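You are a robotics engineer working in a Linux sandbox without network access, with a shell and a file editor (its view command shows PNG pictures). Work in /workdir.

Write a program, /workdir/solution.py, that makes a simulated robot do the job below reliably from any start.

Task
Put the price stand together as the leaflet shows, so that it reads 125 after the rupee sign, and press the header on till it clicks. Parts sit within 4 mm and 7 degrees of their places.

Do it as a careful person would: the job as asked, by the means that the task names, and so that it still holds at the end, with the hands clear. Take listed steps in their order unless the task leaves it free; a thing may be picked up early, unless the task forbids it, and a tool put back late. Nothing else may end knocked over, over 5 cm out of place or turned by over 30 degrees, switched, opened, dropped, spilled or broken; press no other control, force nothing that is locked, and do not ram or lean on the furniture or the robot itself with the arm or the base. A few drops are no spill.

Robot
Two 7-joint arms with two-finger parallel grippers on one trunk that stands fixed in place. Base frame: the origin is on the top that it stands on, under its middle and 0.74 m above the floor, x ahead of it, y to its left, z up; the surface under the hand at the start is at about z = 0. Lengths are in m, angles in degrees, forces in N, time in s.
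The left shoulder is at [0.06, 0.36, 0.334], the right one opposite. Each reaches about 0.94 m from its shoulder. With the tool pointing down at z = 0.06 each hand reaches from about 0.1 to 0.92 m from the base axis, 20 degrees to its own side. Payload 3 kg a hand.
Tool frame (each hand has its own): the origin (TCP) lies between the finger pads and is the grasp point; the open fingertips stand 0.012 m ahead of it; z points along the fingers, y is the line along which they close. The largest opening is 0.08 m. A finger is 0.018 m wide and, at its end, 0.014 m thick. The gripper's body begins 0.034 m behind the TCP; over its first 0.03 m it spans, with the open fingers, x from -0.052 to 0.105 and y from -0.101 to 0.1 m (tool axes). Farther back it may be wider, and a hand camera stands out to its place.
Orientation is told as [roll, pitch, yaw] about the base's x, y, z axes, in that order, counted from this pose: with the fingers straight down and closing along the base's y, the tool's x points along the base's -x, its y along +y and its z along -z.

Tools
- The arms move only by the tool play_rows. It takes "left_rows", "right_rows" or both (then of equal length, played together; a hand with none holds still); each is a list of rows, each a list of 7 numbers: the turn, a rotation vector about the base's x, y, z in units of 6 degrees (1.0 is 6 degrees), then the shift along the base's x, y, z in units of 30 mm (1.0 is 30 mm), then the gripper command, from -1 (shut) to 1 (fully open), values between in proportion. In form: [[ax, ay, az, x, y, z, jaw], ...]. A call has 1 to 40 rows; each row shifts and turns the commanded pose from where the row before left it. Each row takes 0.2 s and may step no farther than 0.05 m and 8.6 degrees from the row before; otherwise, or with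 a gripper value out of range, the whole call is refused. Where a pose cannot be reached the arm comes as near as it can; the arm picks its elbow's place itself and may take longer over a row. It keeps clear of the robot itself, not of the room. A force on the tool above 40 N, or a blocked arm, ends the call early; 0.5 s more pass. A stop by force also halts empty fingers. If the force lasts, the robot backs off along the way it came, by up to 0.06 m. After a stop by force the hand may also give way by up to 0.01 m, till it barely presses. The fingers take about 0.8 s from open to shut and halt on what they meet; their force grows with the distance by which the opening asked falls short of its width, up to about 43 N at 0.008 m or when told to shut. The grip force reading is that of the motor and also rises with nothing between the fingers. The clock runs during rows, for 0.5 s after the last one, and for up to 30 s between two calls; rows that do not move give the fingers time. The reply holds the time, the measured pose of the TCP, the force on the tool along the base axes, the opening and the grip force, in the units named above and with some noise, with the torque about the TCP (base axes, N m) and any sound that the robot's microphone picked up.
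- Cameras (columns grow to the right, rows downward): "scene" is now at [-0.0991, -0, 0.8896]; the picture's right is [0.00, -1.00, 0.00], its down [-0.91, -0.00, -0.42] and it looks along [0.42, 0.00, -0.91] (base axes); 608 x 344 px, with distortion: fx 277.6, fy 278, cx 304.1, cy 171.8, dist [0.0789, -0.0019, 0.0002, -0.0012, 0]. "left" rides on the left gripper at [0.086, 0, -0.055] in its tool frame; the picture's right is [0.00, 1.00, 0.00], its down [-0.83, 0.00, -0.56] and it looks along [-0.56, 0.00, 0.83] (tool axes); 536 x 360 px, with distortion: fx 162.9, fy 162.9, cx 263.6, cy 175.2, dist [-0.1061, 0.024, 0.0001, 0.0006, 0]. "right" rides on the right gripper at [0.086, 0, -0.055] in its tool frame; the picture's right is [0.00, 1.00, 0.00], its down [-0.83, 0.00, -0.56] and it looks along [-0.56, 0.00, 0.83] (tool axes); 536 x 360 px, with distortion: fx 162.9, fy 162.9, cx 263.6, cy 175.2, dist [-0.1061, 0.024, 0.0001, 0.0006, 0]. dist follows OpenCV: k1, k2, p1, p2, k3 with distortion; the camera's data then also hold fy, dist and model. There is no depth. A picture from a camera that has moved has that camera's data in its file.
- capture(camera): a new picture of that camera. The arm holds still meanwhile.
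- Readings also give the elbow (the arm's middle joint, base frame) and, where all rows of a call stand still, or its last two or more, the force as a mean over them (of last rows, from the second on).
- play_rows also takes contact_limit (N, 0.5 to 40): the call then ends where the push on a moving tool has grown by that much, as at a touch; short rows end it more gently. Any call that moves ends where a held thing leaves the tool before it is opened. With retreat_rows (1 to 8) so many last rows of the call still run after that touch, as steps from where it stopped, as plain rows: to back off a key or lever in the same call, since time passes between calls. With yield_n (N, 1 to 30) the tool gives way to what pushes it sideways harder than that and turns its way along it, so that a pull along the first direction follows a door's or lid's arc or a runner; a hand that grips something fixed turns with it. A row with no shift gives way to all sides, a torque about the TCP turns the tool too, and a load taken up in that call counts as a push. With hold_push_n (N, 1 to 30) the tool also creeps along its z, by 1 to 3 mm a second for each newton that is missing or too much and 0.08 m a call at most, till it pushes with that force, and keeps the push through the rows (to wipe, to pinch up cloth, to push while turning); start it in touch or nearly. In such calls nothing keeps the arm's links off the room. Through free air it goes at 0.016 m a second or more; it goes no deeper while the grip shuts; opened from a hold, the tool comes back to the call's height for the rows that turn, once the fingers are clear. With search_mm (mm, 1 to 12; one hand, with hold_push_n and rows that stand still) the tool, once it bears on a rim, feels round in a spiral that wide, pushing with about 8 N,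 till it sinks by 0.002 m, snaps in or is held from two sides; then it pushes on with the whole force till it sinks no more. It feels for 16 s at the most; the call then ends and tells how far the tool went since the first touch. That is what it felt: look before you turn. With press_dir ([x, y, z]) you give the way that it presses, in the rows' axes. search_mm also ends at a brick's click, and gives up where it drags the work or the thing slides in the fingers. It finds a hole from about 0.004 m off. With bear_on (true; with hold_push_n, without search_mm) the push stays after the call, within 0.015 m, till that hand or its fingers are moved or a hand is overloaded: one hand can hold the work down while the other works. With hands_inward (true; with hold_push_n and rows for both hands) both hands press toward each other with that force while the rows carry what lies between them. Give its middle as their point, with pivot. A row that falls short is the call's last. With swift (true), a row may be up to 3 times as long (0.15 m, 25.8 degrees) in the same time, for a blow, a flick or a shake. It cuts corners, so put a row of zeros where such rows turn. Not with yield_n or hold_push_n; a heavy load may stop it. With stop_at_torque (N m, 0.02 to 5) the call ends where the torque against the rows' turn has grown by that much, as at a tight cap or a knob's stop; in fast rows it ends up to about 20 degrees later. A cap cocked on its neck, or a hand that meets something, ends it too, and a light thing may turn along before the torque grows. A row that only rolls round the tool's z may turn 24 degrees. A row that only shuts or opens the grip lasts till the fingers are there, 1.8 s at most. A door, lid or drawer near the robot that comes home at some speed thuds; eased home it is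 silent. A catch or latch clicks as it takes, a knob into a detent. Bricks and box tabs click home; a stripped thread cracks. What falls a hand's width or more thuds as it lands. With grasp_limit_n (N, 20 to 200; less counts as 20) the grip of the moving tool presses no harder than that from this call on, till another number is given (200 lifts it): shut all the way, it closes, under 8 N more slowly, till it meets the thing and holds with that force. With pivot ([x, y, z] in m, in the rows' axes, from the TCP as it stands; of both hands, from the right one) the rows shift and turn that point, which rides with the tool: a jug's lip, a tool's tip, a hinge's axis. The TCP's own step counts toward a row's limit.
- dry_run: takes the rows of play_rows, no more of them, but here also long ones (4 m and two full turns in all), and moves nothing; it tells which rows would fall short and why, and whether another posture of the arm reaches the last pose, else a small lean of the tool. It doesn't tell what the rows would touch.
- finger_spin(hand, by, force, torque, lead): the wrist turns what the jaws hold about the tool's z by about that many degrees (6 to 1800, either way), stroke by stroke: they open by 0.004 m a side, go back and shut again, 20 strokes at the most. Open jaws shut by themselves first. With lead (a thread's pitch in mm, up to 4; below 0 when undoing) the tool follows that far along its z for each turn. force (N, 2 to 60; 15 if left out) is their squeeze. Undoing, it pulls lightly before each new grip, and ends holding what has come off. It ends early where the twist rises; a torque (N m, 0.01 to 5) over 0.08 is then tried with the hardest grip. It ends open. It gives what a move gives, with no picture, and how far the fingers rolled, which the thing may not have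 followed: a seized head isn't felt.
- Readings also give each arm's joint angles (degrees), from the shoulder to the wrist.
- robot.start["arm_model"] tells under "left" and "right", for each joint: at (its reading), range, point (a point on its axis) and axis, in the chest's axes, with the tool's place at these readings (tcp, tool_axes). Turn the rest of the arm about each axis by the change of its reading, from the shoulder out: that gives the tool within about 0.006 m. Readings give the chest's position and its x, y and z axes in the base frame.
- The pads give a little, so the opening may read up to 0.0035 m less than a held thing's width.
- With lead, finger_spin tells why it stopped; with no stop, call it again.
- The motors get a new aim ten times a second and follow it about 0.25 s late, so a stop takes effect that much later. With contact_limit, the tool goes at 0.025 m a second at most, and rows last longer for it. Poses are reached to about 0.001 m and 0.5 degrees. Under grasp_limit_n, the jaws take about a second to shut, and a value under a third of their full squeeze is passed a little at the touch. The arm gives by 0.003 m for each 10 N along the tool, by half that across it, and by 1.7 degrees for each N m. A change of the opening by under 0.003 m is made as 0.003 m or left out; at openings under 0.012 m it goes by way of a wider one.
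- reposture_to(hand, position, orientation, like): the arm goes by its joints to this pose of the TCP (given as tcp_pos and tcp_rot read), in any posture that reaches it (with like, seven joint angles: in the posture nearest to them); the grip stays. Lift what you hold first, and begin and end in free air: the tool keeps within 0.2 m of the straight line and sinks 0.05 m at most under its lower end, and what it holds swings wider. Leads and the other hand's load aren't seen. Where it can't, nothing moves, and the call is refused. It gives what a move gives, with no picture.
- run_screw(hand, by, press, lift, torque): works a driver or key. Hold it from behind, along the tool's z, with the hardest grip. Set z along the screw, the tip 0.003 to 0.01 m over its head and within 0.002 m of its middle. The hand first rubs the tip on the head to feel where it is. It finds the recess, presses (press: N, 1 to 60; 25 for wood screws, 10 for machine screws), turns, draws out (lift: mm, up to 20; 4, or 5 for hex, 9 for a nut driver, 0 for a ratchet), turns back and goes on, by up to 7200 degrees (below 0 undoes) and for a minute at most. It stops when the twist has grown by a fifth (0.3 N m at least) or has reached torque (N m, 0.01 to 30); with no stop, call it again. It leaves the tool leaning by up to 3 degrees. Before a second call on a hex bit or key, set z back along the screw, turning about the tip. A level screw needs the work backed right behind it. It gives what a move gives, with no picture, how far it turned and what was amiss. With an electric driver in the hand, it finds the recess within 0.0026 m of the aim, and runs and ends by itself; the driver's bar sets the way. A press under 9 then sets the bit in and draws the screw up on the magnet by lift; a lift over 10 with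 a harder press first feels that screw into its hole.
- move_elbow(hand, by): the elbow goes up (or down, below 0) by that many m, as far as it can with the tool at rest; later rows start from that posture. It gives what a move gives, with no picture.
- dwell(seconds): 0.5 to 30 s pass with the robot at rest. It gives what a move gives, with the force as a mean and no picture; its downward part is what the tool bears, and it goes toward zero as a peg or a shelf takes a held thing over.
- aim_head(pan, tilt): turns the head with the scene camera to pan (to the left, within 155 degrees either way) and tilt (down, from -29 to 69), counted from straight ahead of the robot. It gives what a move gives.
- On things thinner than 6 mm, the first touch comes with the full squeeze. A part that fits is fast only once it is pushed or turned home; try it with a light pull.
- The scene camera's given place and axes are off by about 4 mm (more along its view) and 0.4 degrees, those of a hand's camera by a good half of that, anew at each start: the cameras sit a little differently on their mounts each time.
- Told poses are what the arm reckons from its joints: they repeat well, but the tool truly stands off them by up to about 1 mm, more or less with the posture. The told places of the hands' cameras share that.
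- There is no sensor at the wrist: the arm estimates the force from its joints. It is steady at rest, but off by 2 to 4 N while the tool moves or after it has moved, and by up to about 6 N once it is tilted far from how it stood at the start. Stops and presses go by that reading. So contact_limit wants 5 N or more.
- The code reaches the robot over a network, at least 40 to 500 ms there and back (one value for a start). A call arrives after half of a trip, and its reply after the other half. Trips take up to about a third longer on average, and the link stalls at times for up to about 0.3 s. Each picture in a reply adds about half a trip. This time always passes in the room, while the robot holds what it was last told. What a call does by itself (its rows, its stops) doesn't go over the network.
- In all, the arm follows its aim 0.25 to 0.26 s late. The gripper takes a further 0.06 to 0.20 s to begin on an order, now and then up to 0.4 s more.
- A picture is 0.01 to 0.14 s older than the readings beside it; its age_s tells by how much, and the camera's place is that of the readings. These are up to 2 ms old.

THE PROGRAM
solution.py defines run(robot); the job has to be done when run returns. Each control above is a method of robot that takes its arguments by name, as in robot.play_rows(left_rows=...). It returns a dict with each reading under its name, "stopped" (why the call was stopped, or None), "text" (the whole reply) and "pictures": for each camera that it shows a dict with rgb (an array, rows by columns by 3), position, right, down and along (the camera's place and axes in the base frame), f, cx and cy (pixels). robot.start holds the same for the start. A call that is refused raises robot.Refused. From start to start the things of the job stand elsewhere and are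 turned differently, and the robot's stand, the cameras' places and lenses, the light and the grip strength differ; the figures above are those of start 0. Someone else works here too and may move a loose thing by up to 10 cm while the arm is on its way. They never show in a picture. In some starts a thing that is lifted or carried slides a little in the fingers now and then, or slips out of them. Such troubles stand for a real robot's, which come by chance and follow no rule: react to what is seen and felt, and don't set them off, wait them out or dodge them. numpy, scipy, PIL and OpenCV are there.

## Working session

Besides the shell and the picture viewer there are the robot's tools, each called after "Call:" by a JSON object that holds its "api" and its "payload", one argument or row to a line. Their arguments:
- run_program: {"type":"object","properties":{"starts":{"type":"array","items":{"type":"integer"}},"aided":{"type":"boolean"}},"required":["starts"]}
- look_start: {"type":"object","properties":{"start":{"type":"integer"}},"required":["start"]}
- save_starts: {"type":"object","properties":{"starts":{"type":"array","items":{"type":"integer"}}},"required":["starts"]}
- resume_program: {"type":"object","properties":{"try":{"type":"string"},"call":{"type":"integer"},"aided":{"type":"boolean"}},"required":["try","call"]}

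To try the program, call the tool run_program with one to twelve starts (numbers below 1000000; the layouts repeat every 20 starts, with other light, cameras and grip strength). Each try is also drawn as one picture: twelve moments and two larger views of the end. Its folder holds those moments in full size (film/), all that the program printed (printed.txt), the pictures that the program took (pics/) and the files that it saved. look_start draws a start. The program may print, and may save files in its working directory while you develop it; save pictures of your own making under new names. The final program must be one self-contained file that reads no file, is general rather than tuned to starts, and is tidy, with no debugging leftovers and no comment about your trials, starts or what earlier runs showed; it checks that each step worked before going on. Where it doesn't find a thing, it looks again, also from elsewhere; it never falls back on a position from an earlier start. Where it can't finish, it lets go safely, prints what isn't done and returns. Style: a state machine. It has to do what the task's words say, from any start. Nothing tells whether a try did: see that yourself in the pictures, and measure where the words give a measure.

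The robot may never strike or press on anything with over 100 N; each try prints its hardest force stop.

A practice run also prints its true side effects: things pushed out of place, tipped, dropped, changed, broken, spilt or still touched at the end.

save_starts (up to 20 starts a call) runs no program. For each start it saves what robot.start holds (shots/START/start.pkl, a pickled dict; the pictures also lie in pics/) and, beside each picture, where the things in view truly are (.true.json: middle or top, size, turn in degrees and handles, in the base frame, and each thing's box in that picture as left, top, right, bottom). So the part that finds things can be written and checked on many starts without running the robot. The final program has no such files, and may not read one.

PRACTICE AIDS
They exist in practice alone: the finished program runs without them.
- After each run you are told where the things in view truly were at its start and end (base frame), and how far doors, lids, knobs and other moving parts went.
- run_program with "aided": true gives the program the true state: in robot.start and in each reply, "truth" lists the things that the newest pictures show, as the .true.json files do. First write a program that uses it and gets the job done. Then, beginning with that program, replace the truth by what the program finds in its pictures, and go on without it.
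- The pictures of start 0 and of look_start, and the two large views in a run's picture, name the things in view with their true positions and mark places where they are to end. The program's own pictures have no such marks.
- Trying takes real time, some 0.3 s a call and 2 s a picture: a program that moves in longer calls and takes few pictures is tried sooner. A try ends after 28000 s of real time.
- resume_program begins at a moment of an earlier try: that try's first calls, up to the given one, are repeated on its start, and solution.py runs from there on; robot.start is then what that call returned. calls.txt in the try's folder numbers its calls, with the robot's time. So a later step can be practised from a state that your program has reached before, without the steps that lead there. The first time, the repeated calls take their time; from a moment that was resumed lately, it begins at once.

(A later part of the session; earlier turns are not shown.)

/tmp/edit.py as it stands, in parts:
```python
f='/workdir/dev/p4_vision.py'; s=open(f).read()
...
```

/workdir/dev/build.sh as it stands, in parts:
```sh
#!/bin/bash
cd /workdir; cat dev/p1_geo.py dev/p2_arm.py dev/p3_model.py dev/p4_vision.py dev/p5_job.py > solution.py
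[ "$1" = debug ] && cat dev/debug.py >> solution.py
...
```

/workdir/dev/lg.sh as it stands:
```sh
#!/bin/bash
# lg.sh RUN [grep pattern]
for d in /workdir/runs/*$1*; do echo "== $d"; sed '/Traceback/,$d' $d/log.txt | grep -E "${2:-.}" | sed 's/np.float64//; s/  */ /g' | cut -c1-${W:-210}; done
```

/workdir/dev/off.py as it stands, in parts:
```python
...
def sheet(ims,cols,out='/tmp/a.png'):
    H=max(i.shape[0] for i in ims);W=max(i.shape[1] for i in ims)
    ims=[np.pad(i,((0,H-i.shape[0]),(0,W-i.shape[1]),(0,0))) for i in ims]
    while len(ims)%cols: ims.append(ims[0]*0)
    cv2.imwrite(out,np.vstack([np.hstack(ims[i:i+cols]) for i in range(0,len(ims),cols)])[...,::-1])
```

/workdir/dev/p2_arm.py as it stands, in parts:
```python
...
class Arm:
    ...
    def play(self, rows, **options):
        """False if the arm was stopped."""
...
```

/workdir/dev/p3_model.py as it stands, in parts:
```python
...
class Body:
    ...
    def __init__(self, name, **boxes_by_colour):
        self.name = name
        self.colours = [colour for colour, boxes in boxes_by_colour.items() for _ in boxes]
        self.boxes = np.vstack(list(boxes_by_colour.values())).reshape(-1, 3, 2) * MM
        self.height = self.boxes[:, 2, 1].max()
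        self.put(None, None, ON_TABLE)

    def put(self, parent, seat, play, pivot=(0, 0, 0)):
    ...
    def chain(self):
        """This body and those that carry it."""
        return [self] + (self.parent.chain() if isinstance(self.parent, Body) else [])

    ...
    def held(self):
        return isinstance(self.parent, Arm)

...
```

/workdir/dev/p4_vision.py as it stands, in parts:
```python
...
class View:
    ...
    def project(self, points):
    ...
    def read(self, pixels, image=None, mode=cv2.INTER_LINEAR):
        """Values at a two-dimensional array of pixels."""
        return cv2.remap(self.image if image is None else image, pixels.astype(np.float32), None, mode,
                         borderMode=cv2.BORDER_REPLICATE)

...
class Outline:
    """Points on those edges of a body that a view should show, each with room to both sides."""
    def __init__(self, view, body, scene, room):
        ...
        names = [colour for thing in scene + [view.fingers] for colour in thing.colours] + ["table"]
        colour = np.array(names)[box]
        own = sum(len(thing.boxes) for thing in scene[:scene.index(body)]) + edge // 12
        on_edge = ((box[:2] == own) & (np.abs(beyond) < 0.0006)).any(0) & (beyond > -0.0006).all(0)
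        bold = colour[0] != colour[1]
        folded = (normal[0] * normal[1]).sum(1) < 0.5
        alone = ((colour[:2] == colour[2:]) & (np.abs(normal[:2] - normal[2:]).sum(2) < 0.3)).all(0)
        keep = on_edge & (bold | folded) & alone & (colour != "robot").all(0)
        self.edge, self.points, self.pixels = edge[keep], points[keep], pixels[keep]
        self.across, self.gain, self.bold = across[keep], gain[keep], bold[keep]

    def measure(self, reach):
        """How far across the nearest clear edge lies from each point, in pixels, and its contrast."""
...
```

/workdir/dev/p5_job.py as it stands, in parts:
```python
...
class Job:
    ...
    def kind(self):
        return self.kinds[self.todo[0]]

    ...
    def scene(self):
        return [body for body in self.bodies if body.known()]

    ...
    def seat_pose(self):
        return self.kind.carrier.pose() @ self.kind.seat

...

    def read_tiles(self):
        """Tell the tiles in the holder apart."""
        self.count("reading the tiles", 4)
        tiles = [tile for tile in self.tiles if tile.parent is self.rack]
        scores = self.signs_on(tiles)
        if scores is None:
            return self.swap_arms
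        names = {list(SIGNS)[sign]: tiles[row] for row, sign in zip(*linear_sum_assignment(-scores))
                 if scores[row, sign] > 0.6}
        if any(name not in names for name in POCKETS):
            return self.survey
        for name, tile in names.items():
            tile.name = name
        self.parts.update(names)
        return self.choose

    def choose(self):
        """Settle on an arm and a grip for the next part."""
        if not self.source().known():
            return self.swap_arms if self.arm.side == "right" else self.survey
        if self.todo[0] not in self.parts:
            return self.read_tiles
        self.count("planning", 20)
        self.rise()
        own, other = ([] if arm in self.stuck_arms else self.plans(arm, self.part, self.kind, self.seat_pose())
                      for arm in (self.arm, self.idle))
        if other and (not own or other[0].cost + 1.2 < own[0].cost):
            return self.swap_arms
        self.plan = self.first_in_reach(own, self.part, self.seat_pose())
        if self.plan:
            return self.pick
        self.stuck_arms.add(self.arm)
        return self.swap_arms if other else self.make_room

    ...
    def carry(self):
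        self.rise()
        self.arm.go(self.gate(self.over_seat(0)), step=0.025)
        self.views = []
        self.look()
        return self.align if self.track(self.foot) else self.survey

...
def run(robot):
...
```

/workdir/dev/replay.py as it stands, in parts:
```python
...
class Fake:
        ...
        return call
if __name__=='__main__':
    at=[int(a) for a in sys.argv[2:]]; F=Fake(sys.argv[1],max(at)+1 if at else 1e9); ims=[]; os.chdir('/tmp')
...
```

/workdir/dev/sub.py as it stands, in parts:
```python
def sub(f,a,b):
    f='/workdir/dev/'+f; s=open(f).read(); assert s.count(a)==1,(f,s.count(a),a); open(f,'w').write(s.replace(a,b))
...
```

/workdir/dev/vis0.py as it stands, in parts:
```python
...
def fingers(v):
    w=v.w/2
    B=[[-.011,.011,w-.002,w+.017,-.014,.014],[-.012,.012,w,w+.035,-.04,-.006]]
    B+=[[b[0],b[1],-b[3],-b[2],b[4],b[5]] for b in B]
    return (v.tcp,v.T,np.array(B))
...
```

```bash
cd /workdir; for s in 41 47 50 55 58 49 42 52; do echo "== $s"; grep -cE "STATE insert|-> insert" runs/014_start$s/log.txt; done; head -c 5000 runs/014_start49/log.txt
```

```text
== 41
0
== 47
0
== 50
0
== 55
0
== 58
0
== 49
0
== 42
0
== 52
0
  0    0.0 BEGIN ['stem'] r  
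  6   12.7 SURVEY ['stem'] r  
 12   20.8   trial foot 0.25 [-14.4 -10.7  -0.2]
 12   20.8   trial parts holder 0.67 [ 354.2 -116.7   -0.7]
 12   20.8   trial parts holder 0.40 [321.2 281.9  -0.2]
 12   20.8   track True 3 foot s0.97  T[-0.4 -0.3 -0.4]/0.2/t0 ; parts  s0.97  T[-1.2  1.  -7.9]/-0.2/t0 ; stem s0.71 [ 0.  -0.2 -0.   0.   0.1  0.1] T[-1.2  0.8 -0.4]/-0.1/t0
 12   20.8 CHOOSE ['stem'] r  
 13   20.8    dry (row 5: the arm would meet the other arm; short by 0.011 m and 1.0 degrees
 14   20.8    dry (row 5: the arm would meet the other arm; short by 0.011 m and 1.0 degrees
 15   20.8    dry (row 5: the arm would meet the other arm; short by 0.022 m and 3.0 degrees
 16   20.8    dry (row 5: the arm would meet the other arm; short by 0.022 m and 3.0 degrees
 17   20.8   plan right 47 (4, 'cost 1.09', 'off', 0.0, 'yaw', 90, 'lean', -8, 90, 90)
 17   20.8 PICK ['stem'] r  
 19   27.2   track True 1 parts  s0.81  T[-1.   0.6 -7.6]/-0.2/t0 ; stem s0.55 [ 0.3  0.3 -0.   0.   0.3  0.2] T[-0.5  0.9 -0. ]/-0.1/t0
 23   31.2   track True 3 parts  s0.91  T[-0.8  0.2 -7.1]/-0.4/t0 ; stem s0.64 [ 0.4  0.2 -0.2  0.1  0.2  0.1] T[-0.4  0.4  0.2]/-0.3/t0
 24   33.1   grip 0.04 0.04 F [-0.6 -0.2 -0.2]
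 28   38.5   home_in True [-0.11 -0.27 -0.11  0.03 -0.03 -0.16] F [0.6 0.2 1.6]
 29   40.0   grip 0 0.02 F [ 0.5 -0.1  1.4]
 30   41.8 CARRY ['stem'] r  h=18.9 F=[ 0.  -0.1 -0.8] w=20.0 
 33   46.8   trial stem 0.80 [10.3  0.4 71.7]
 33   46.8   track True 1 foot s0.92  T[ 0.5 -0.2 -0.8]/0.0/t0 ; stem s0.78 [-0.2  0.1  0.6 -0.3  0.2 -0. ] T[ 0.2 -1.2  0. ]/0.2/t0
 33   46.8 ALIGN ['stem'] r  h=215.1 F=[ 0.2  1.3 -0.3] w=20.0 
 35   49.1   track True 2 foot s0.93  T[-0.6  0.1 -1.1]/0.1/t0 ; stem s0.86 [-0.1  0.   0.6 -0.4  0.  -0. ] T[ 0.4 -0.3  0.3]/0.3/t0
 37   51.0   track True 3 foot s0.98  T[-1.3  0.4 -1.2]/0.1/t0 ; stem s0.91 [-0.1 -0.   0.6 -0.4  0.  -0. ] T[-0.6 -0.4  0.7]/-0.3/t0
 39   52.7   track True 4 foot s0.99  T[-1.5  0.5 -1.1]/0.1/t0 ; stem s0.92 [-0.  -0.1  0.6 -0.4 -0.  -0. ] T[ 0.4 -0.3  0.5]/0.3/t0
 39   52.7 INSERT ['stem'] r  h=39.9 F=[ 0.8  0.  -0.9] w=20.0 ('mount', array([-2.9 , -0.44, -4.47, -0.5 , -0.29,  0.07]))
 43   57.7   home_in True [0.13 0.   1.4  0.08 0.05 0.12] F [0.1 0.8 0.1]
 44   60.1   pushed 6 h=31.80 over mouth 0.00 F [ 1.4  2.  -0.2]
 46   61.5 ALIGN ['stem'] r  h=42.2 F=[0.4 2.8 0.5] w=20.0 
 48   62.9   track True 2 foot s0.98  T[-1.8  0.3 -1.1]/0.1/t0 ; stem s0.92 [-0.  -0.2  0.6 -0.3 -0.2  0. ] T[ 0.9 -0.8 -0.1]/0.1/t0
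 50   64.7   track True 3 foot s0.99  T[-1.8  0.4 -1.2]/0.2/t0 ; stem s0.92 [-0.  -0.1  0.6 -0.3 -0.1  0. ] T[ 0.1 -0.6  0.8]/0.2/t0
 52   66.5   track True 4 foot s0.99  T[-2.1  0.4 -1.2]/0.2/t0 ; stem s0.93 [-0.  -0.1  0.6 -0.4 -0.1  0. ] T[ 0.  -0.   0.9]/0.2/t0
 52   66.5 INSERT ['stem'] r  h=39.4 F=[ 1.4  1.2 -0.5] w=20.0 ('mount', array([-3.07, -0.52, -4.24, -0.59, -0.24, -0.03]))
 53   68.6   home_in True [-0.02  0.13  0.78  0.26  0.15 -0.01] F [ 0.5  1.2 -0.8]
 54   70.5   pushed 6 h=32.38 over mouth 0.58 F [ 1.1  1.5 -0.6]
 56   72.0 ALIGN ['stem'] r  h=42.3 F=[ 0.7  0.3 -1.1] w=20.0 
 58   73.1   track True 2 foot s0.98  T[-1.7  0.3 -0.9]/0.2/t0 ; stem s0.92 [ 0.   0.2  0.5 -0.3 -0.2  0. ] T[-0.2  0.   0.8]/0.2/t0
 60   75.0   track True 3 foot s0.99  T[-1.7  0.4 -1. ]/0.1/t0 ; stem s0.92 [ 0.   0.1  0.5 -0.3 -0.1  0. ] T[-0.7 -0.   0.3]/-0.3/t0
 62   76.7   track True 4 foot s0.99  T[-1.8  0.4 -1. ]/0.2/t0 ; stem s0.93 [-0.   0.   0.5 -0.4 -0.2  0. ] T[-0.5 -0.2  0.5]/0.3/t0
 62   76.7 INSERT ['stem'] r  h=39.8 F=[-0.6 -0.3  0. ] w=20.0 ('mount', array([-3.02, -0.67, -4.33, -0.62, -0.26, -0.01]))
 66   81.7   home_in True [ 0.1  -0.23  1.1  -0.   -0.22  0.08] F [-0.9 -0.4 -0.3]
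 67   84.0   pushed 6 h=32.10 over mouth 0.30 F [1.3 0.9 1.3]
 69   85.5 ALIGN ['stem'] r  h=41.5 F=[-0.8  0.1 -1.9] w=20.0 
 71   86.7   track True 2 foot s0.98  T[-1.6  0.3 -1. ]/0.1/t0 ; stem s0.92 [ 0.   0.   0.5 -0.4 -0.2  0. ] T[-0.3 -0.3  0.2]/0.2/t0
 73   88.5   track True 3 foot s0.99  T[-1.7  0.4 -1.1]/0.2/t0 ; stem s0.94 [ 0.   0.1  0.5 -0.4 -0.1  0. ] T[ 0.  -0.5  0.7]/-0.3/t0
 75   90.2   track True 4 foot s0.99  T[-1.8  0.4 -1.1]/0.1/t0 ; stem s0.94 [-0.   0.   0.5 -0.4 -0.2  0. ] T[0.7 0.2 0.7]/0.2/t0
 75   90.2 INSERT ['stem'] r  h=40.1 F=[ 1.1 -0.6  0.4] w=20.0 ('mount', array([-2.99, -0.73, -4.36, -0.64, -0.27,  0.01]))
 85  101.3   home_in True [ 0.31  0.19  1.7  -0.13  0.1   0.12] F [-0.1  0.9  0. ]
 86  103.7   pushed 6 h=30.91 over mouth -0.89 F [ 1.9 -1.1 -0.4]
 88  105.2 ALIGN ['stem'] r  h=41.0 F=[ 0.9  0.4 -2. ] w=20.0 
 90  106.5   track True 2 foot s0.98  T[-2.   0.3 -1.2]/0.2/t0 ; stem s0.92 [ 0.  -0.5  0.7 -0.2 -0.1  0. ] T[ 0.9 -0.7  0.6]/0.3/t0
 92  108.3   track True 3 foot s0.99  T[-2.2  0.4 -1.3]/0.2/t0 ; stem s0.92 [ 0.  -0.3  0.7 -0.2 -0.1 -0. ] T[0.6 0.2 0.5]/-0.2/t1
 94  110.0   track True 4 foot s0.99  T[-2.4  0.3 -1.3]/0.2/t0 ; stem s0.94 [ 0.  -0.2  0.6 -0.3 -0.1  0. ] T[0.7 0.5 0.6]/0.3/t0
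 94  110.0 
```

```bash
cd /workdir; for s in 41 47 50 55 58 49 42 52; do echo "== $s: $(grep -E ' INSERT ' runs/014_start$s/log.txt | awk '{print $4}' | uniq -c | tr -d "[]'" | awk '{printf "%s:%s ",$2,$1}') | LOST $(grep -c ' LOST' runs/014_start$s/log.txt) scan $(grep -c ' scan' runs/014_start$s/log.txt) swaps $(grep -c SWAP runs/014_start$s/log.txt) survey $(grep -c SURVEY runs/014_start$s/log.txt) $(tail -1 runs/014_start$s/log.txt)"; grep -E '!!' runs/014_start$s/log.txt | grep -v snap | cut -c1-200 | head -5; done
```

```text
== 41: stem:10 frame:1 rupee:1 1:1 2:1 5:4 header:1  | LOST 0 scan 1 swaps 2 survey 3 449  513.7 END cpu 590
== 47: stem:1 frame:1 rupee:3 1:1 2:1 5:1 header:1  | LOST 0 scan 7 swaps 2 survey 3 306  389.1 END cpu 396
== 50: stem:1 frame:1 rupee:7 1:1 2:5 5:8 header:1  | LOST 0 scan 17 swaps 2 survey 4 571  788.0 END cpu 887
 50   68.6    !! play_rows {}  right hand out of reach, approached as far as the arm can: row 5 (row 5: the arm would meet the other arm; short by 0.015 m and 0.0 degrees)
== 55: stem:1 frame:1 rupee:3 1:1 2:1 5:1 header:1  | LOST 0 scan 3 swaps 2 survey 3 371  416.4 END cpu 441
 77   63.2    !! play_rows {}  right hand out of reach, approached as far as the arm can: row 3 (row 3: the arm would meet the other arm; short by 0.017 m and 0.0 degrees)
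== 58: stem:1 frame:1 rupee:7 1:2 2:1 5:1 header:1  | LOST 0 scan 9 swaps 2 survey 3 396  462.4 END cpu 509
== 49: stem:25  | LOST 0 scan 0 swaps 0 survey 1 367  391.8 END cpu 481
== 42: stem:1 frame:1 rupee:7 1:2 2:1  | LOST 0 scan 9 swaps 1 survey 3 399  485.1 END cpu 505
 25   31.1    !! play_rows {'contact_limit': 8}  right hand out of reach, approached as far as the arm can: row 2 (row 2: the arm would meet the robot's body; short by 0.004 m and 0.0 degrees)
 26   31.9    !! play_rows {'contact_limit': 6}  right hand out of reach, approached as far as the arm can: row 1 (row 1: the arm would meet the robot's body; short by 0.003 m and 0.0 degrees)
 28   35.7    !! play_rows {'contact_limit': 6}  right hand out of reach, approached as far as the arm can: row 1 (row 1: the arm would meet the robot's body; short by 0.003 m and 0.0 degrees)
 30   39.4    !! play_rows {'contact_limit': 6}  right hand out of reach, approached as far as the arm can: row 1 (row 1: the arm would meet the robot's body; short by 0.003 m and 0.0 degrees)
 32   43.1    !! play_rows {'contact_limit': 6}  right hand out of reach, approached as far as the arm can: row 1 (row 1: the arm would meet the robot's body; short by 0.003 m and 0.0 degrees)
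== 52: stem:2 frame:1 rupee:3 1:25  | LOST 0 scan 103 swaps 1 survey 5 769  958.8 END cpu 1254
291  322.9    !! play_rows {}  left hand out of reach, approached as far as the arm can: row 2 (row 2: joint 4 at its end (1 is at the shoulder); short by 0.024 m and 0.0 degrees)
308  342.5    !! play_rows {}  left hand out of reach, approached as far as the arm can: row 2 (row 2: joint 4 at its end (1 is at the shoulder); short by 0.027 m and 1.0 degrees)
312  345.8    !! play_rows {'contact_limit': 6}  left hand out of reach, approached as far as the arm can: row 2 (row 2: joint 4 at its end (1 is at the shoulder); short by 0.003 m and 0.0 degrees)
314  348.5    !! play_rows {'contact_limit': 6}  left hand out of reach, approached as far as the arm can: row 5 (row 5: joint 4 at its end (1 is at the shoulder); short by 0.003 m and 0.0 degrees)
315  349.7    !! play_rows {'contact_limit': 6}  left hand out of reach, approached as far as the arm can: row 3 (row 3: joint 4 at its end (1 is at the shoulder); short by 0.003 m and 0.0 degrees)
```

```bash
cd /workdir; W=170 dev/lg.sh 014_start42 'plan|dry|MAKE|SWAP|CHOOSE|INSERT|PRESS|Trouble|READ' | tail -60
```

```text
 47 69.8 CHOOSE ['stem'] r 
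 48 69.8 dry (row 7: the arm would meet the robot's body; short by 0.004 m and 0.0 degrees
 49 69.8 dry (row 15: the arm would meet the other arm; short by 0.005 m and 0.0 degrees
 50 69.8 dry (row 8: the arm would meet the robot's body; short by 0.038 m and 0.0 degrees
 51 69.8 dry (row 16: the arm would meet the other arm; short by 0.027 m and 0.0 degrees
 52 69.8 dry (row 8: the arm would meet the robot's body; short by 0.014 m and 0.0 degrees
 53 69.8 dry (row 15: the arm would meet the other arm; short by 0.005 m and 0.0 degrees
 54 69.8 dry (row 7: the arm would meet the robot's body; short by 0.004 m and 0.0 degrees
 55 69.8 dry (row 15: the arm would meet the other arm; short by 0.005 m and 0.0 degrees
 56 69.8 dry (row 8: the arm would meet the robot's body; short by 0.038 m and 0.0 degrees
 57 69.8 dry (row 16: the arm would meet the other arm; short by 0.027 m and 0.0 degrees
 58 69.8 dry (row 8: the arm would meet the robot's body; short by 0.014 m and 0.0 degrees
 59 69.8 dry (row 15: the arm would meet the other arm; short by 0.005 m and 0.0 degrees
 60 69.8 dry (row 10: the arm would meet the robot's body; short by 0.021 m and 0.0 degrees
 61 69.8 dry (row 10: the arm would meet the robot's body; short by 0.025 m and 0.0 degrees
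 61 69.8 plan right 21 None
 61 69.8 MAKE_ROOM ['stem'] r 
 62 69.8 plan right 14 (0, 'cost 0.00', 'off', 0.0, 'yaw', 90, 'lean', 0, 0, 0)
 78 93.3 CHOOSE ['stem'] r 
 79 93.3 plan right 32 (0, 'cost 1.41', 'off', 0.0, 'yaw', 90, 'lean', 0, 90, 90)
 99 118.2 INSERT ['stem'] r h=40.1 F=[ 1.1 -0.4 -0.9] w=20.0 ('mount', array([-0.9 , 1.99, -1.91, -0.18, -0.12, 0.21]))
103 126.3 PRESS ['stem'] r h=0.9 F=[ 0.6 0.5 -0.3] w=20.0 
110 134.5 CHOOSE ['frame'] r 
112 136.7 plan right 10 (0, 'cost 0.05', 'off', 0.0, 'yaw', 90, 'lean', 0, 0, 0)
133 162.3 INSERT ['frame'] r h=28.6 F=[ 0.4 -0.2 -0.9] w=14.0 ('mount', array([-0.82, 1.43, -2.74, -0.22, -0.11, 0.2 ]))
144 176.8 PRESS ['frame'] r h=1.4 F=[ 0.9 0. -0.2] w=14.0 
151 185.0 CHOOSE ['rupee'] r 
151 185.0 SWAP_ARMS ['rupee'] r 
165 211.2 CHOOSE ['rupee'] l 
165 211.2 READ_TILES ['rupee'] l 
171 222.8 CHOOSE ['rupee'] l 
172 222.8 plan left 4 (0, 'cost 0.58', 'off', 0.0, 'yaw', -90, 'lean', 0, 0, 0)
192 248.0 INSERT ['rupee'] l h=57.5 F=[-0.4 -0.9 1.3] w=4.4 ('mount', array([-2.55, 2.97, -1.01, -0.06, 0.21, -0.17]))
202 257.6 INSERT ['rupee'] l h=57.6 F=[ 0.2 -1.3 1.5] w=4.4 ('mount', array([-2.47, 2.78, -0.82, -0.22, 0.19, -0.11]))
216 271.0 INSERT ['rupee'] l h=58.3 F=[-0.9 -1.3 0.8] w=4.4 ('mount', array([-2.41, 2.64, -0.58, -0.34, 0.17, -0.08]))
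226 280.3 INSERT ['rupee'] l h=58.1 F=[ 0.9 -1.2 1.4] w=4.4 ('mount', array([-2.42, 2.44, -0.33, -0.48, 0.19, -0.1 ]))
242 295.4 INSERT ['rupee'] l h=58.3 F=[-0.3 0.4 1.6] w=4.4 ('mount', array([-2.37, 2.29, -0.31, -0.55, 0.18, 0. ]))
255 307.7 INSERT ['rupee'] l h=58.0 F=[-0.9 0. -0.1] w=4.4 ('mount', array([-2.39, 2.1 , -0.46, -0.59, 0.17, 0.02]))
270 321.8 INSERT ['rupee'] l h=58.3 F=[-0.5 -0.8 0.5] w=4.4 ('mount', array([-2.37, 2. , -0.22, -0.67, 0.16, 0.03]))
280 337.0 PRESS ['rupee'] l h=0.6 F=[ 1.1 -1.2 2.9] w=4.4 
286 342.8 CHOOSE ['1'] l 
288 344.7 plan left 14 (0, 'cost 0.93', 'off', 0.0, 'yaw', -90, 'lean', 0, 0, 0)
309 371.4 INSERT ['1'] l h=57.7 F=[ 1. -0.9 0.8] w=4.4 ('mount', array([-2.46, 3.42, 0.34, -0.36, 0.22, 0.02]))
325 387.5 INSERT ['1'] l h=56.8 F=[-0.7 -1.3 1.4] w=4.4 ('mount', array([-2.51, 3.54, 0.14, -0.31, 0.23, -0.03]))
330 398.9 PRESS ['1'] l h=0.2 F=[-0.3 -0.5 2.3] w=4.4 
336 404.7 CHOOSE ['2'] l 
337 407.1 plan left 0 None
337 407.1 MAKE_ROOM ['2'] l 
338 407.1 plan left 20 (0, 'cost 0.00', 'off', 0.0, 'yaw', -90, 'lean', 0, 0, 0)
352 425.6 CHOOSE ['2'] l 
353 425.6 plan left 14 (0, 'cost 0.08', 'off', 0.0, 'yaw', -90, 'lean', 0, 0, 0)
375 450.8 INSERT ['2'] l h=57.7 F=[-0.3 -1.6 1.9] w=4.4 ('mount', array([-2.56, 4.94, 0.74, -0.07, 0.2 , -0.03]))
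377 459.4 PRESS ['2'] l h=0.2 F=[ 1.2 -2.1 2.2] w=4.4 
383 464.8 CHOOSE ['5'] l 
384 466.9 plan left 0 None
384 466.9 MAKE_ROOM ['5'] l 
385 466.9 plan left 27 (0, 'cost 0.00', 'off', 0.0, 'yaw', -90, 'lean', 0, 0, 0)
399 485.1 CHOOSE ['5'] l 
399 485.1 plan left 0 None
399 485.1 MAKE_ROOM ['5'] l 
```

```bash
cd /workdir; sed -n '/def overlay/,$p' dev/off.py; time python dev/replay.py 014_start49 39 && tail -5 /tmp/log.txt | cut -c1-200
```

```text
def overlay(v,bodies,scene,sc=2):
    im=(np.clip(v.image/1.3,0,1)**0.8*255).astype(np.uint8); im=cv2.resize(im,None,fx=sc,fy=sc,interpolation=cv2.INTER_CUBIC)
    for b in bodies:
        o=Outline(v,b,scene,1.5); m,c=o.measure(1.5)
        for q,ok in zip((o.pixels+.5)*sc-.5,(np.abs(m)<.6)&(c>.04)): cv2.circle(im,(int(q[0]*16),int(q[1]*16)),10,(0,255,0) if ok else (0,0,255),-1,cv2.LINE_AA,4)
    return np.ascontiguousarray(im[:290*sc][::-1,::-1])
def sheet(ims,cols,out='/tmp/a.png'):
    H=max(i.shape[0] for i in ims);W=max(i.shape[1] for i in ims)
    ims=[np.pad(i,((0,H-i.shape[0]),(0,W-i.shape[1]),(0,0))) for i in ims]
    while len(ims)%cols: ims.append(ims[0]*0)
    cv2.imwrite(out,np.vstack([np.hstack(ims[i:i+cols]) for i in range(0,len(ims),cols)])[...,::-1])
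 35   49.1   track True 2 foot s0.93  T[-0.6  0.1 -1.1]/0.1/t0 ; stem s0.86 [-0.1  0.   0.6 -0.4  0.  -0. ] T[ 0.4 -0.3  0.3]/0.3/t0
 37   51.0   track True 3 foot s0.98  T[-1.3  0.4 -1.2]/0.1/t0 ; stem s0.91 [-0.1 -0.   0.6 -0.4  0.  -0. ] T[-0.6 -0.4  0.7]/-0.3/t0
 39   52.7   track True 4 foot s0.99  T[-1.5  0.5 -1.1]/0.1/t0 ; stem s0.92 [-0.  -0.1  0.6 -0.4 -0.  -0. ] T[ 0.4 -0.3  0.5]/0.3/t0
 39   52.7 INSERT ['stem'] r  h=39.9 F=[ 0.8  0.  -0.9] w=20.0 ('mount', array([-2.9 , -0.44, -4.47, -0.5 , -0.29,  0.07]))
 40   54.8 END cpu 2
real	0m2.827s
user	0m3.426s
sys	0m0.116s
```

```bash
cd /workdir; cat > dev/zz.py <<'E'
"""zz.py RUN call [half-size] : zoom on the seat, raw | overlay"""
import sys
a=sys.argv[1:]; sys.argv=sys.argv[:1]
s=open('/workdir/dev/replay.py').read(); exec(s[:s.index("if __name__")])
at=int(a[1]); H=int(a[2]) if len(a)>2 else 36; F=Fake(a[0],at+1); ims=[]; os.chdir('/tmp'); sc=int(500/2/H)
def hook(job,roots):
    if F.i==at:
        rows=[[],[]]
        for v in job.views[-3:]:
            c=v.project(carry(job.seat_pose(),[0,0,job.kind.depth])).round().astype(int)
            im=(np.clip(v.image/1.3,0,1)**0.6*255).astype(np.uint8); im=np.pad(im,((200,200),(200,200),(0,0)))[200+c[1]-H:200+c[1]+H,200+c[0]-H:200+c[0]+H]
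            im=cv2.resize(im,None,fx=sc,fy=sc,interpolation=cv2.INTER_CUBIC); rows[0].append(im[::-1,::-1].copy())
            for b in job.scene():
                o=Outline(v,b,job.scene(),1.5); m,cn=o.measure(1.5)
                for q,ac,mm,k in zip((o.pixels-c+H+.5)*sc-.5,o.across,m,cn):
                    cv2.circle(im,(int(q[0]*16),int(q[1]*16)),20,(0,255,0) if k>.04 else (0,0,255),-1,cv2.LINE_AA,4)
                    if k>.04: cv2.line(im,tuple((q*16).astype(int)),tuple(((q+ac*mm*sc)*16).astype(int)),(255,0,0),1,cv2.LINE_AA,4)
            rows[1].append(np.ascontiguousarray(im[::-1,::-1]))
        ims[:]=rows[0]+rows[1]
_HOOK=hook
try: run(F)
except Done: pass
sheet(ims,len(ims)//2)
E
python dev/zz.py 014_start49 39 30
```

```text
(no output)
```

View /tmp/a.png

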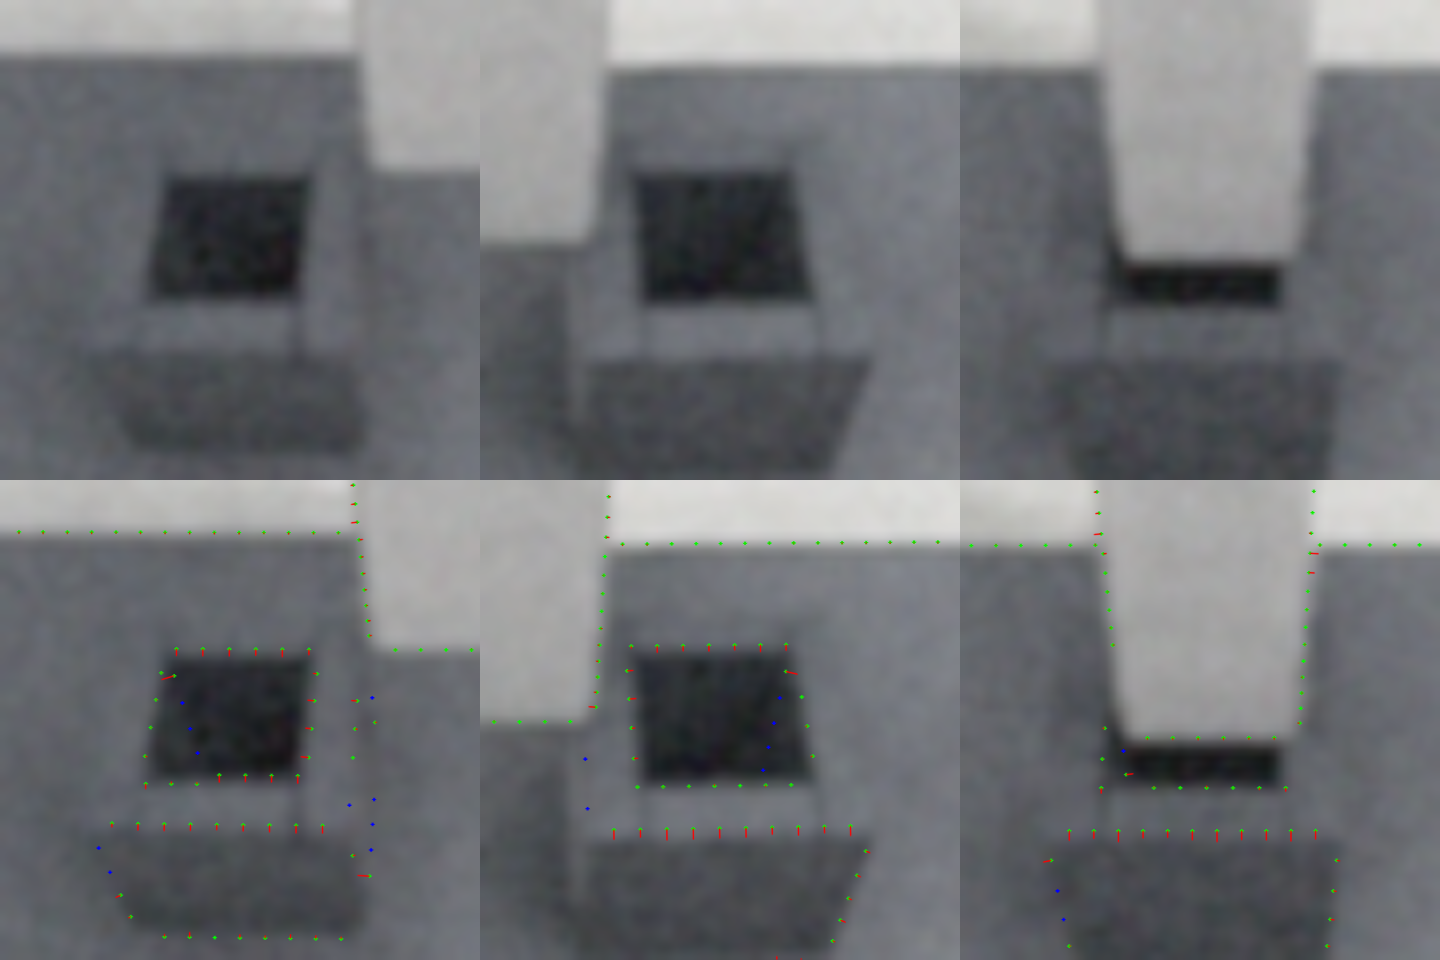

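```bash
cd /workdir; python dev/zz.py 014_start49 50 24
```

```text
(no output)
```

View /tmp/a.png

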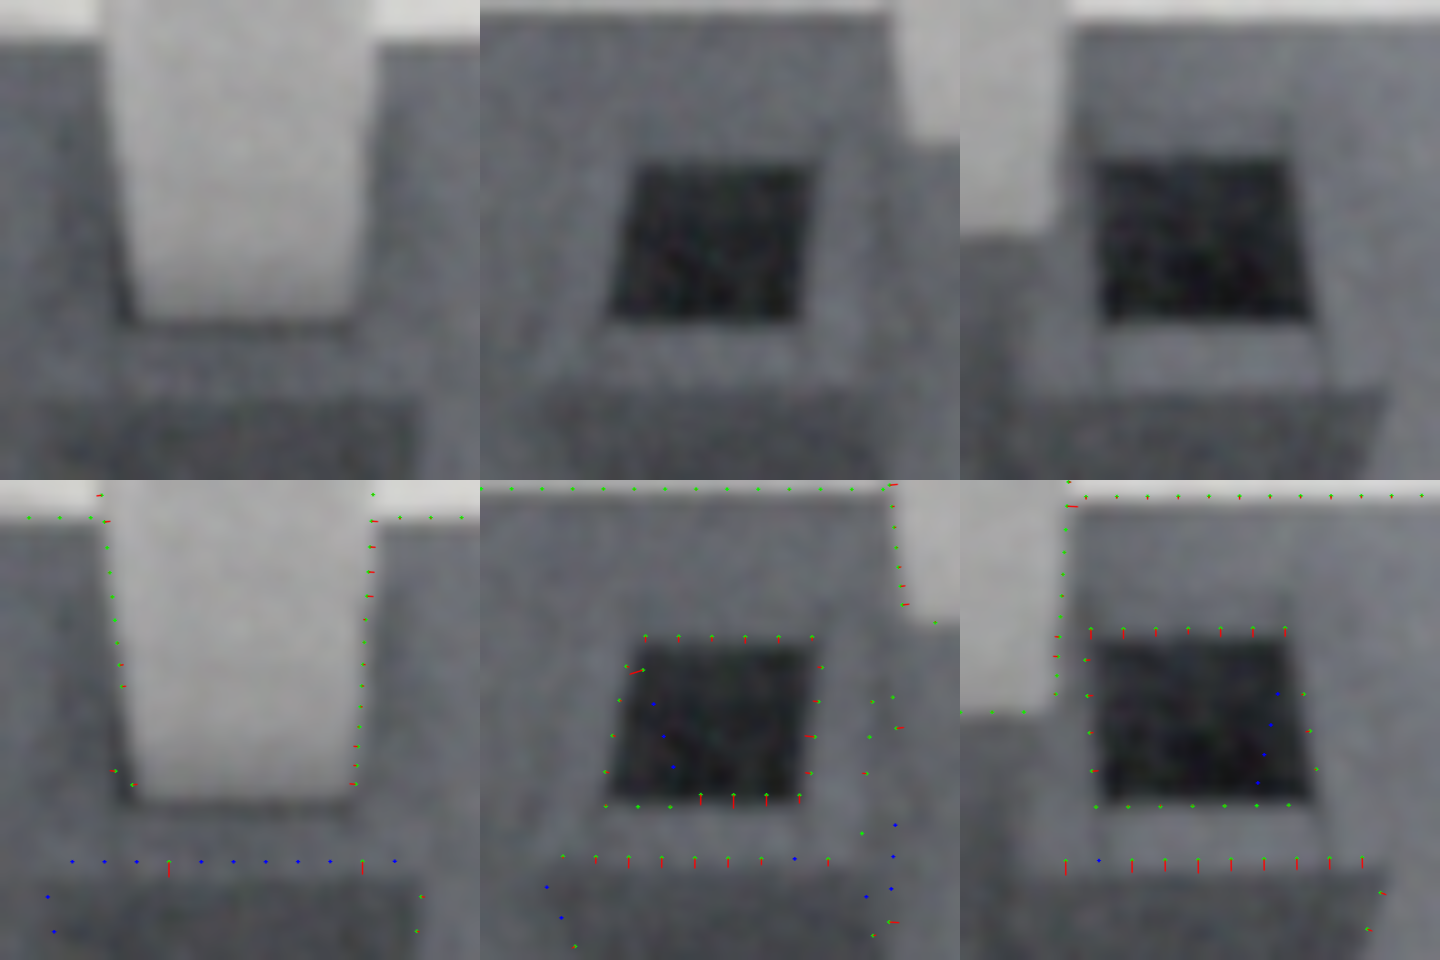

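```bash
cd /workdir; free -g | head -2; cat > dev/collect.py <<'E'
"""collect.py RUN... : store episodes (views + poses) of recorded runs for offline fitting"""
import sys
runs=sys.argv[1:]; sys.argv=sys.argv[:1]
s=open('/workdir/dev/replay.py').read(); exec(s[:s.index("if __name__")])
os.makedirs('/tmp/eps',exist_ok=True); os.chdir('/tmp')
for rn in runs:
    F=Fake(rn); eps={}; keepalive=[]
    def hook(job,roots):
        st=[f.name for f in traceback.extract_stack() if f.name in('survey','read_tiles','pick','carry','align','check','finish','make_room')][-1]
        v0=job.views[0]; keepalive.append(v0); sc=job.scene()
        bodies=[dict(name=b.name,parent='arm' if b.held() else None if b.parent is None else sc.index(b.parent),seat=b.seat.copy(),play=b.play.copy(),pivot=b.pivot.copy(),error=b.error.copy(),free=b.held() or b.chain()[-1] in roots) for b in sc]
        eps[id(v0)]=dict(run=rn,call=F.i,state=st,todo=job.todo[:1],side=job.arm.side,told_mount=job.arm.told_mount,mount=job.arm.mount_error.copy(),bodies=bodies,truth=dict(job.robot.truth),
            views=[dict(told_tool=v.told_tool,error=v.error.copy(),focal=v.focal,centre=v.centre,lens=v.lens,image=v.image[:290].astype(np.float16),fingers=v.fingers.boxes,touch=v.touch is not None) for v in job.views])
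        for v in keepalive[:-6]:
            if v not in job.views: v.image=v.masks=None
    _HOOK=hook
    try: run(F)
    except Done: pass
    out=[]; n={}
    for e in eps.values():
        k=(e['state'],str(e['todo'])); n[k]=n.get(k,0)+1
        if n[k]<=2: out.append(e)
    pickle.dump(out,open(f'/tmp/eps/{rn}.pkl','wb')); print(rn,F.i,len(F.calls),len(out),sum(len(e['views']) for e in out),flush=True)
E
(python dev/collect.py 014_start41 014_start42 014_start47 014_start49 & python dev/collect.py 014_start50 014_start55 014_start58 014_start52; wait) 2>&1 | tail
```

```text
               total        used        free      shared  buff/cache   available
Mem:               3           0           3           0           0           3
The stand reads: rupee 1 2 5
014_start55 371 371 29 87
The stand reads: rupee 1 2 5
014_start47 306 306 27 83
Not done: stem, frame, rupee, 1, 2, 5, header - fitting the part did not succeed
014_start49 367 367 4 14
The stand reads: rupee 1 2 5
014_start58 396 396 30 86
Not done: 1, 2, 5, header - fitting the part did not succeed
014_start52 769 769 19 62
```

```bash
cd /workdir; ls -la /tmp/eps; cp -r dev dev_014; cat > /tmp/e1.py <<'E'
exec(open('/workdir/dev/sub.py').read())
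sub('dev/p3_model.py','''        self.height = self.boxes[:, 2, 1].max()
''','''        self.height = self.boxes[:, 2, 1].max()
        self.rounding = np.zeros(len(self.boxes))
''')
sub('dev/p4_vision.py','''        self.edge, self.points, self.pixels = edge[keep], points[keep], pixels[keep]
        self.across, self.gain, self.bold = across[keep], gain[keep], bold[keep]
''','''        self.edge, self.across, self.gain, self.bold = edge[keep], across[keep], gain[keep], bold[keep]

        outward = (corners[pairs, :].sum(1) - 1)[self.edge % 12]
        grazed = np.abs(self.gain @ place[:3, :3]) * outward / norm(self.gain, axis=1)[:, None]
        rim = np.abs(np.sign(self.gain @ place[:3, :3] * outward).sum(1)) == 2
        inset = (np.where(rim[:, None], grazed, outward * 0.5 ** 0.5) - outward) @ place[:3, :3].T
        self.points = points[keep] + body.rounding[self.edge // 12, None] * inset
        self.pixels = view.project(self.points)
        self.outward, self.inset, self.rim = outward, inset, rim
''')
E
cat dev/sub.py; python /tmp/e1.py
```

```text
total 549224
drwxr-xr-x 2 agent agent     4096 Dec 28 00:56 .
drwxrwxrwt 5 root  root      4096 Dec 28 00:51 ..
-rw-r--r-- 1 agent agent 82344313 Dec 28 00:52 014_start41.pkl
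-rw-r--r-- 1 agent agent 76731554 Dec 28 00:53 014_start42.pkl
-rw-r--r-- 1 agent agent 77670430 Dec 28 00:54 014_start47.pkl
-rw-r--r-- 1 agent agent 13086691 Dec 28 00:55 014_start49.pkl
-rw-r--r-- 1 agent agent 92636147 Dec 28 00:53 014_start50.pkl
-rw-r--r-- 1 agent agent 58000817 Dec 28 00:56 014_start52.pkl
-rw-r--r-- 1 agent agent 81414279 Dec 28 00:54 014_start55.pkl
-rw-r--r-- 1 agent agent 80496523 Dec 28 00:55 014_start58.pkl
def sub(f,a,b):
    f='/workdir/dev/'+f; s=open(f).read(); assert s.count(a)==1,(f,s.count(a),a); open(f,'w').write(s.replace(a,b))
def between(f,a,b,new):
    f='/workdir/dev/'+f; s=open(f).read(); i=s.index(a); j=s.index(b,i+1) if b else len(s); open(f,'w').write(s[:i]+new+s[j:])Traceback (most recent call last):
  File "/tmp/e1.py", line 2, in <module>
    sub('dev/p3_model.py','''        self.height = self.boxes[:, 2, 1].max()
    ~~~^^^^^^^^^^^^^^^^^^^^^^^^^^^^^^^^^^^^^^^^^^^^^^^^^^^^^^^^^^^^^^^^^^^^^
    ''','''        self.height = self.boxes[:, 2, 1].max()
    ^^^^^^^^^^^^^^^^^^^^^^^^^^^^^^^^^^^^^^^^^^^^^^^^^^^^^^
            self.rounding = np.zeros(len(self.boxes))
            ^^^^^^^^^^^^^^^^^^^^^^^^^^^^^^^^^^^^^^^^^
    ''')
    ^^^^
  File "<string>", line 2, in sub
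FileNotFoundError: [Errno 2] No such file or directory: '/workdir/dev/dev/p3_model.py'
```

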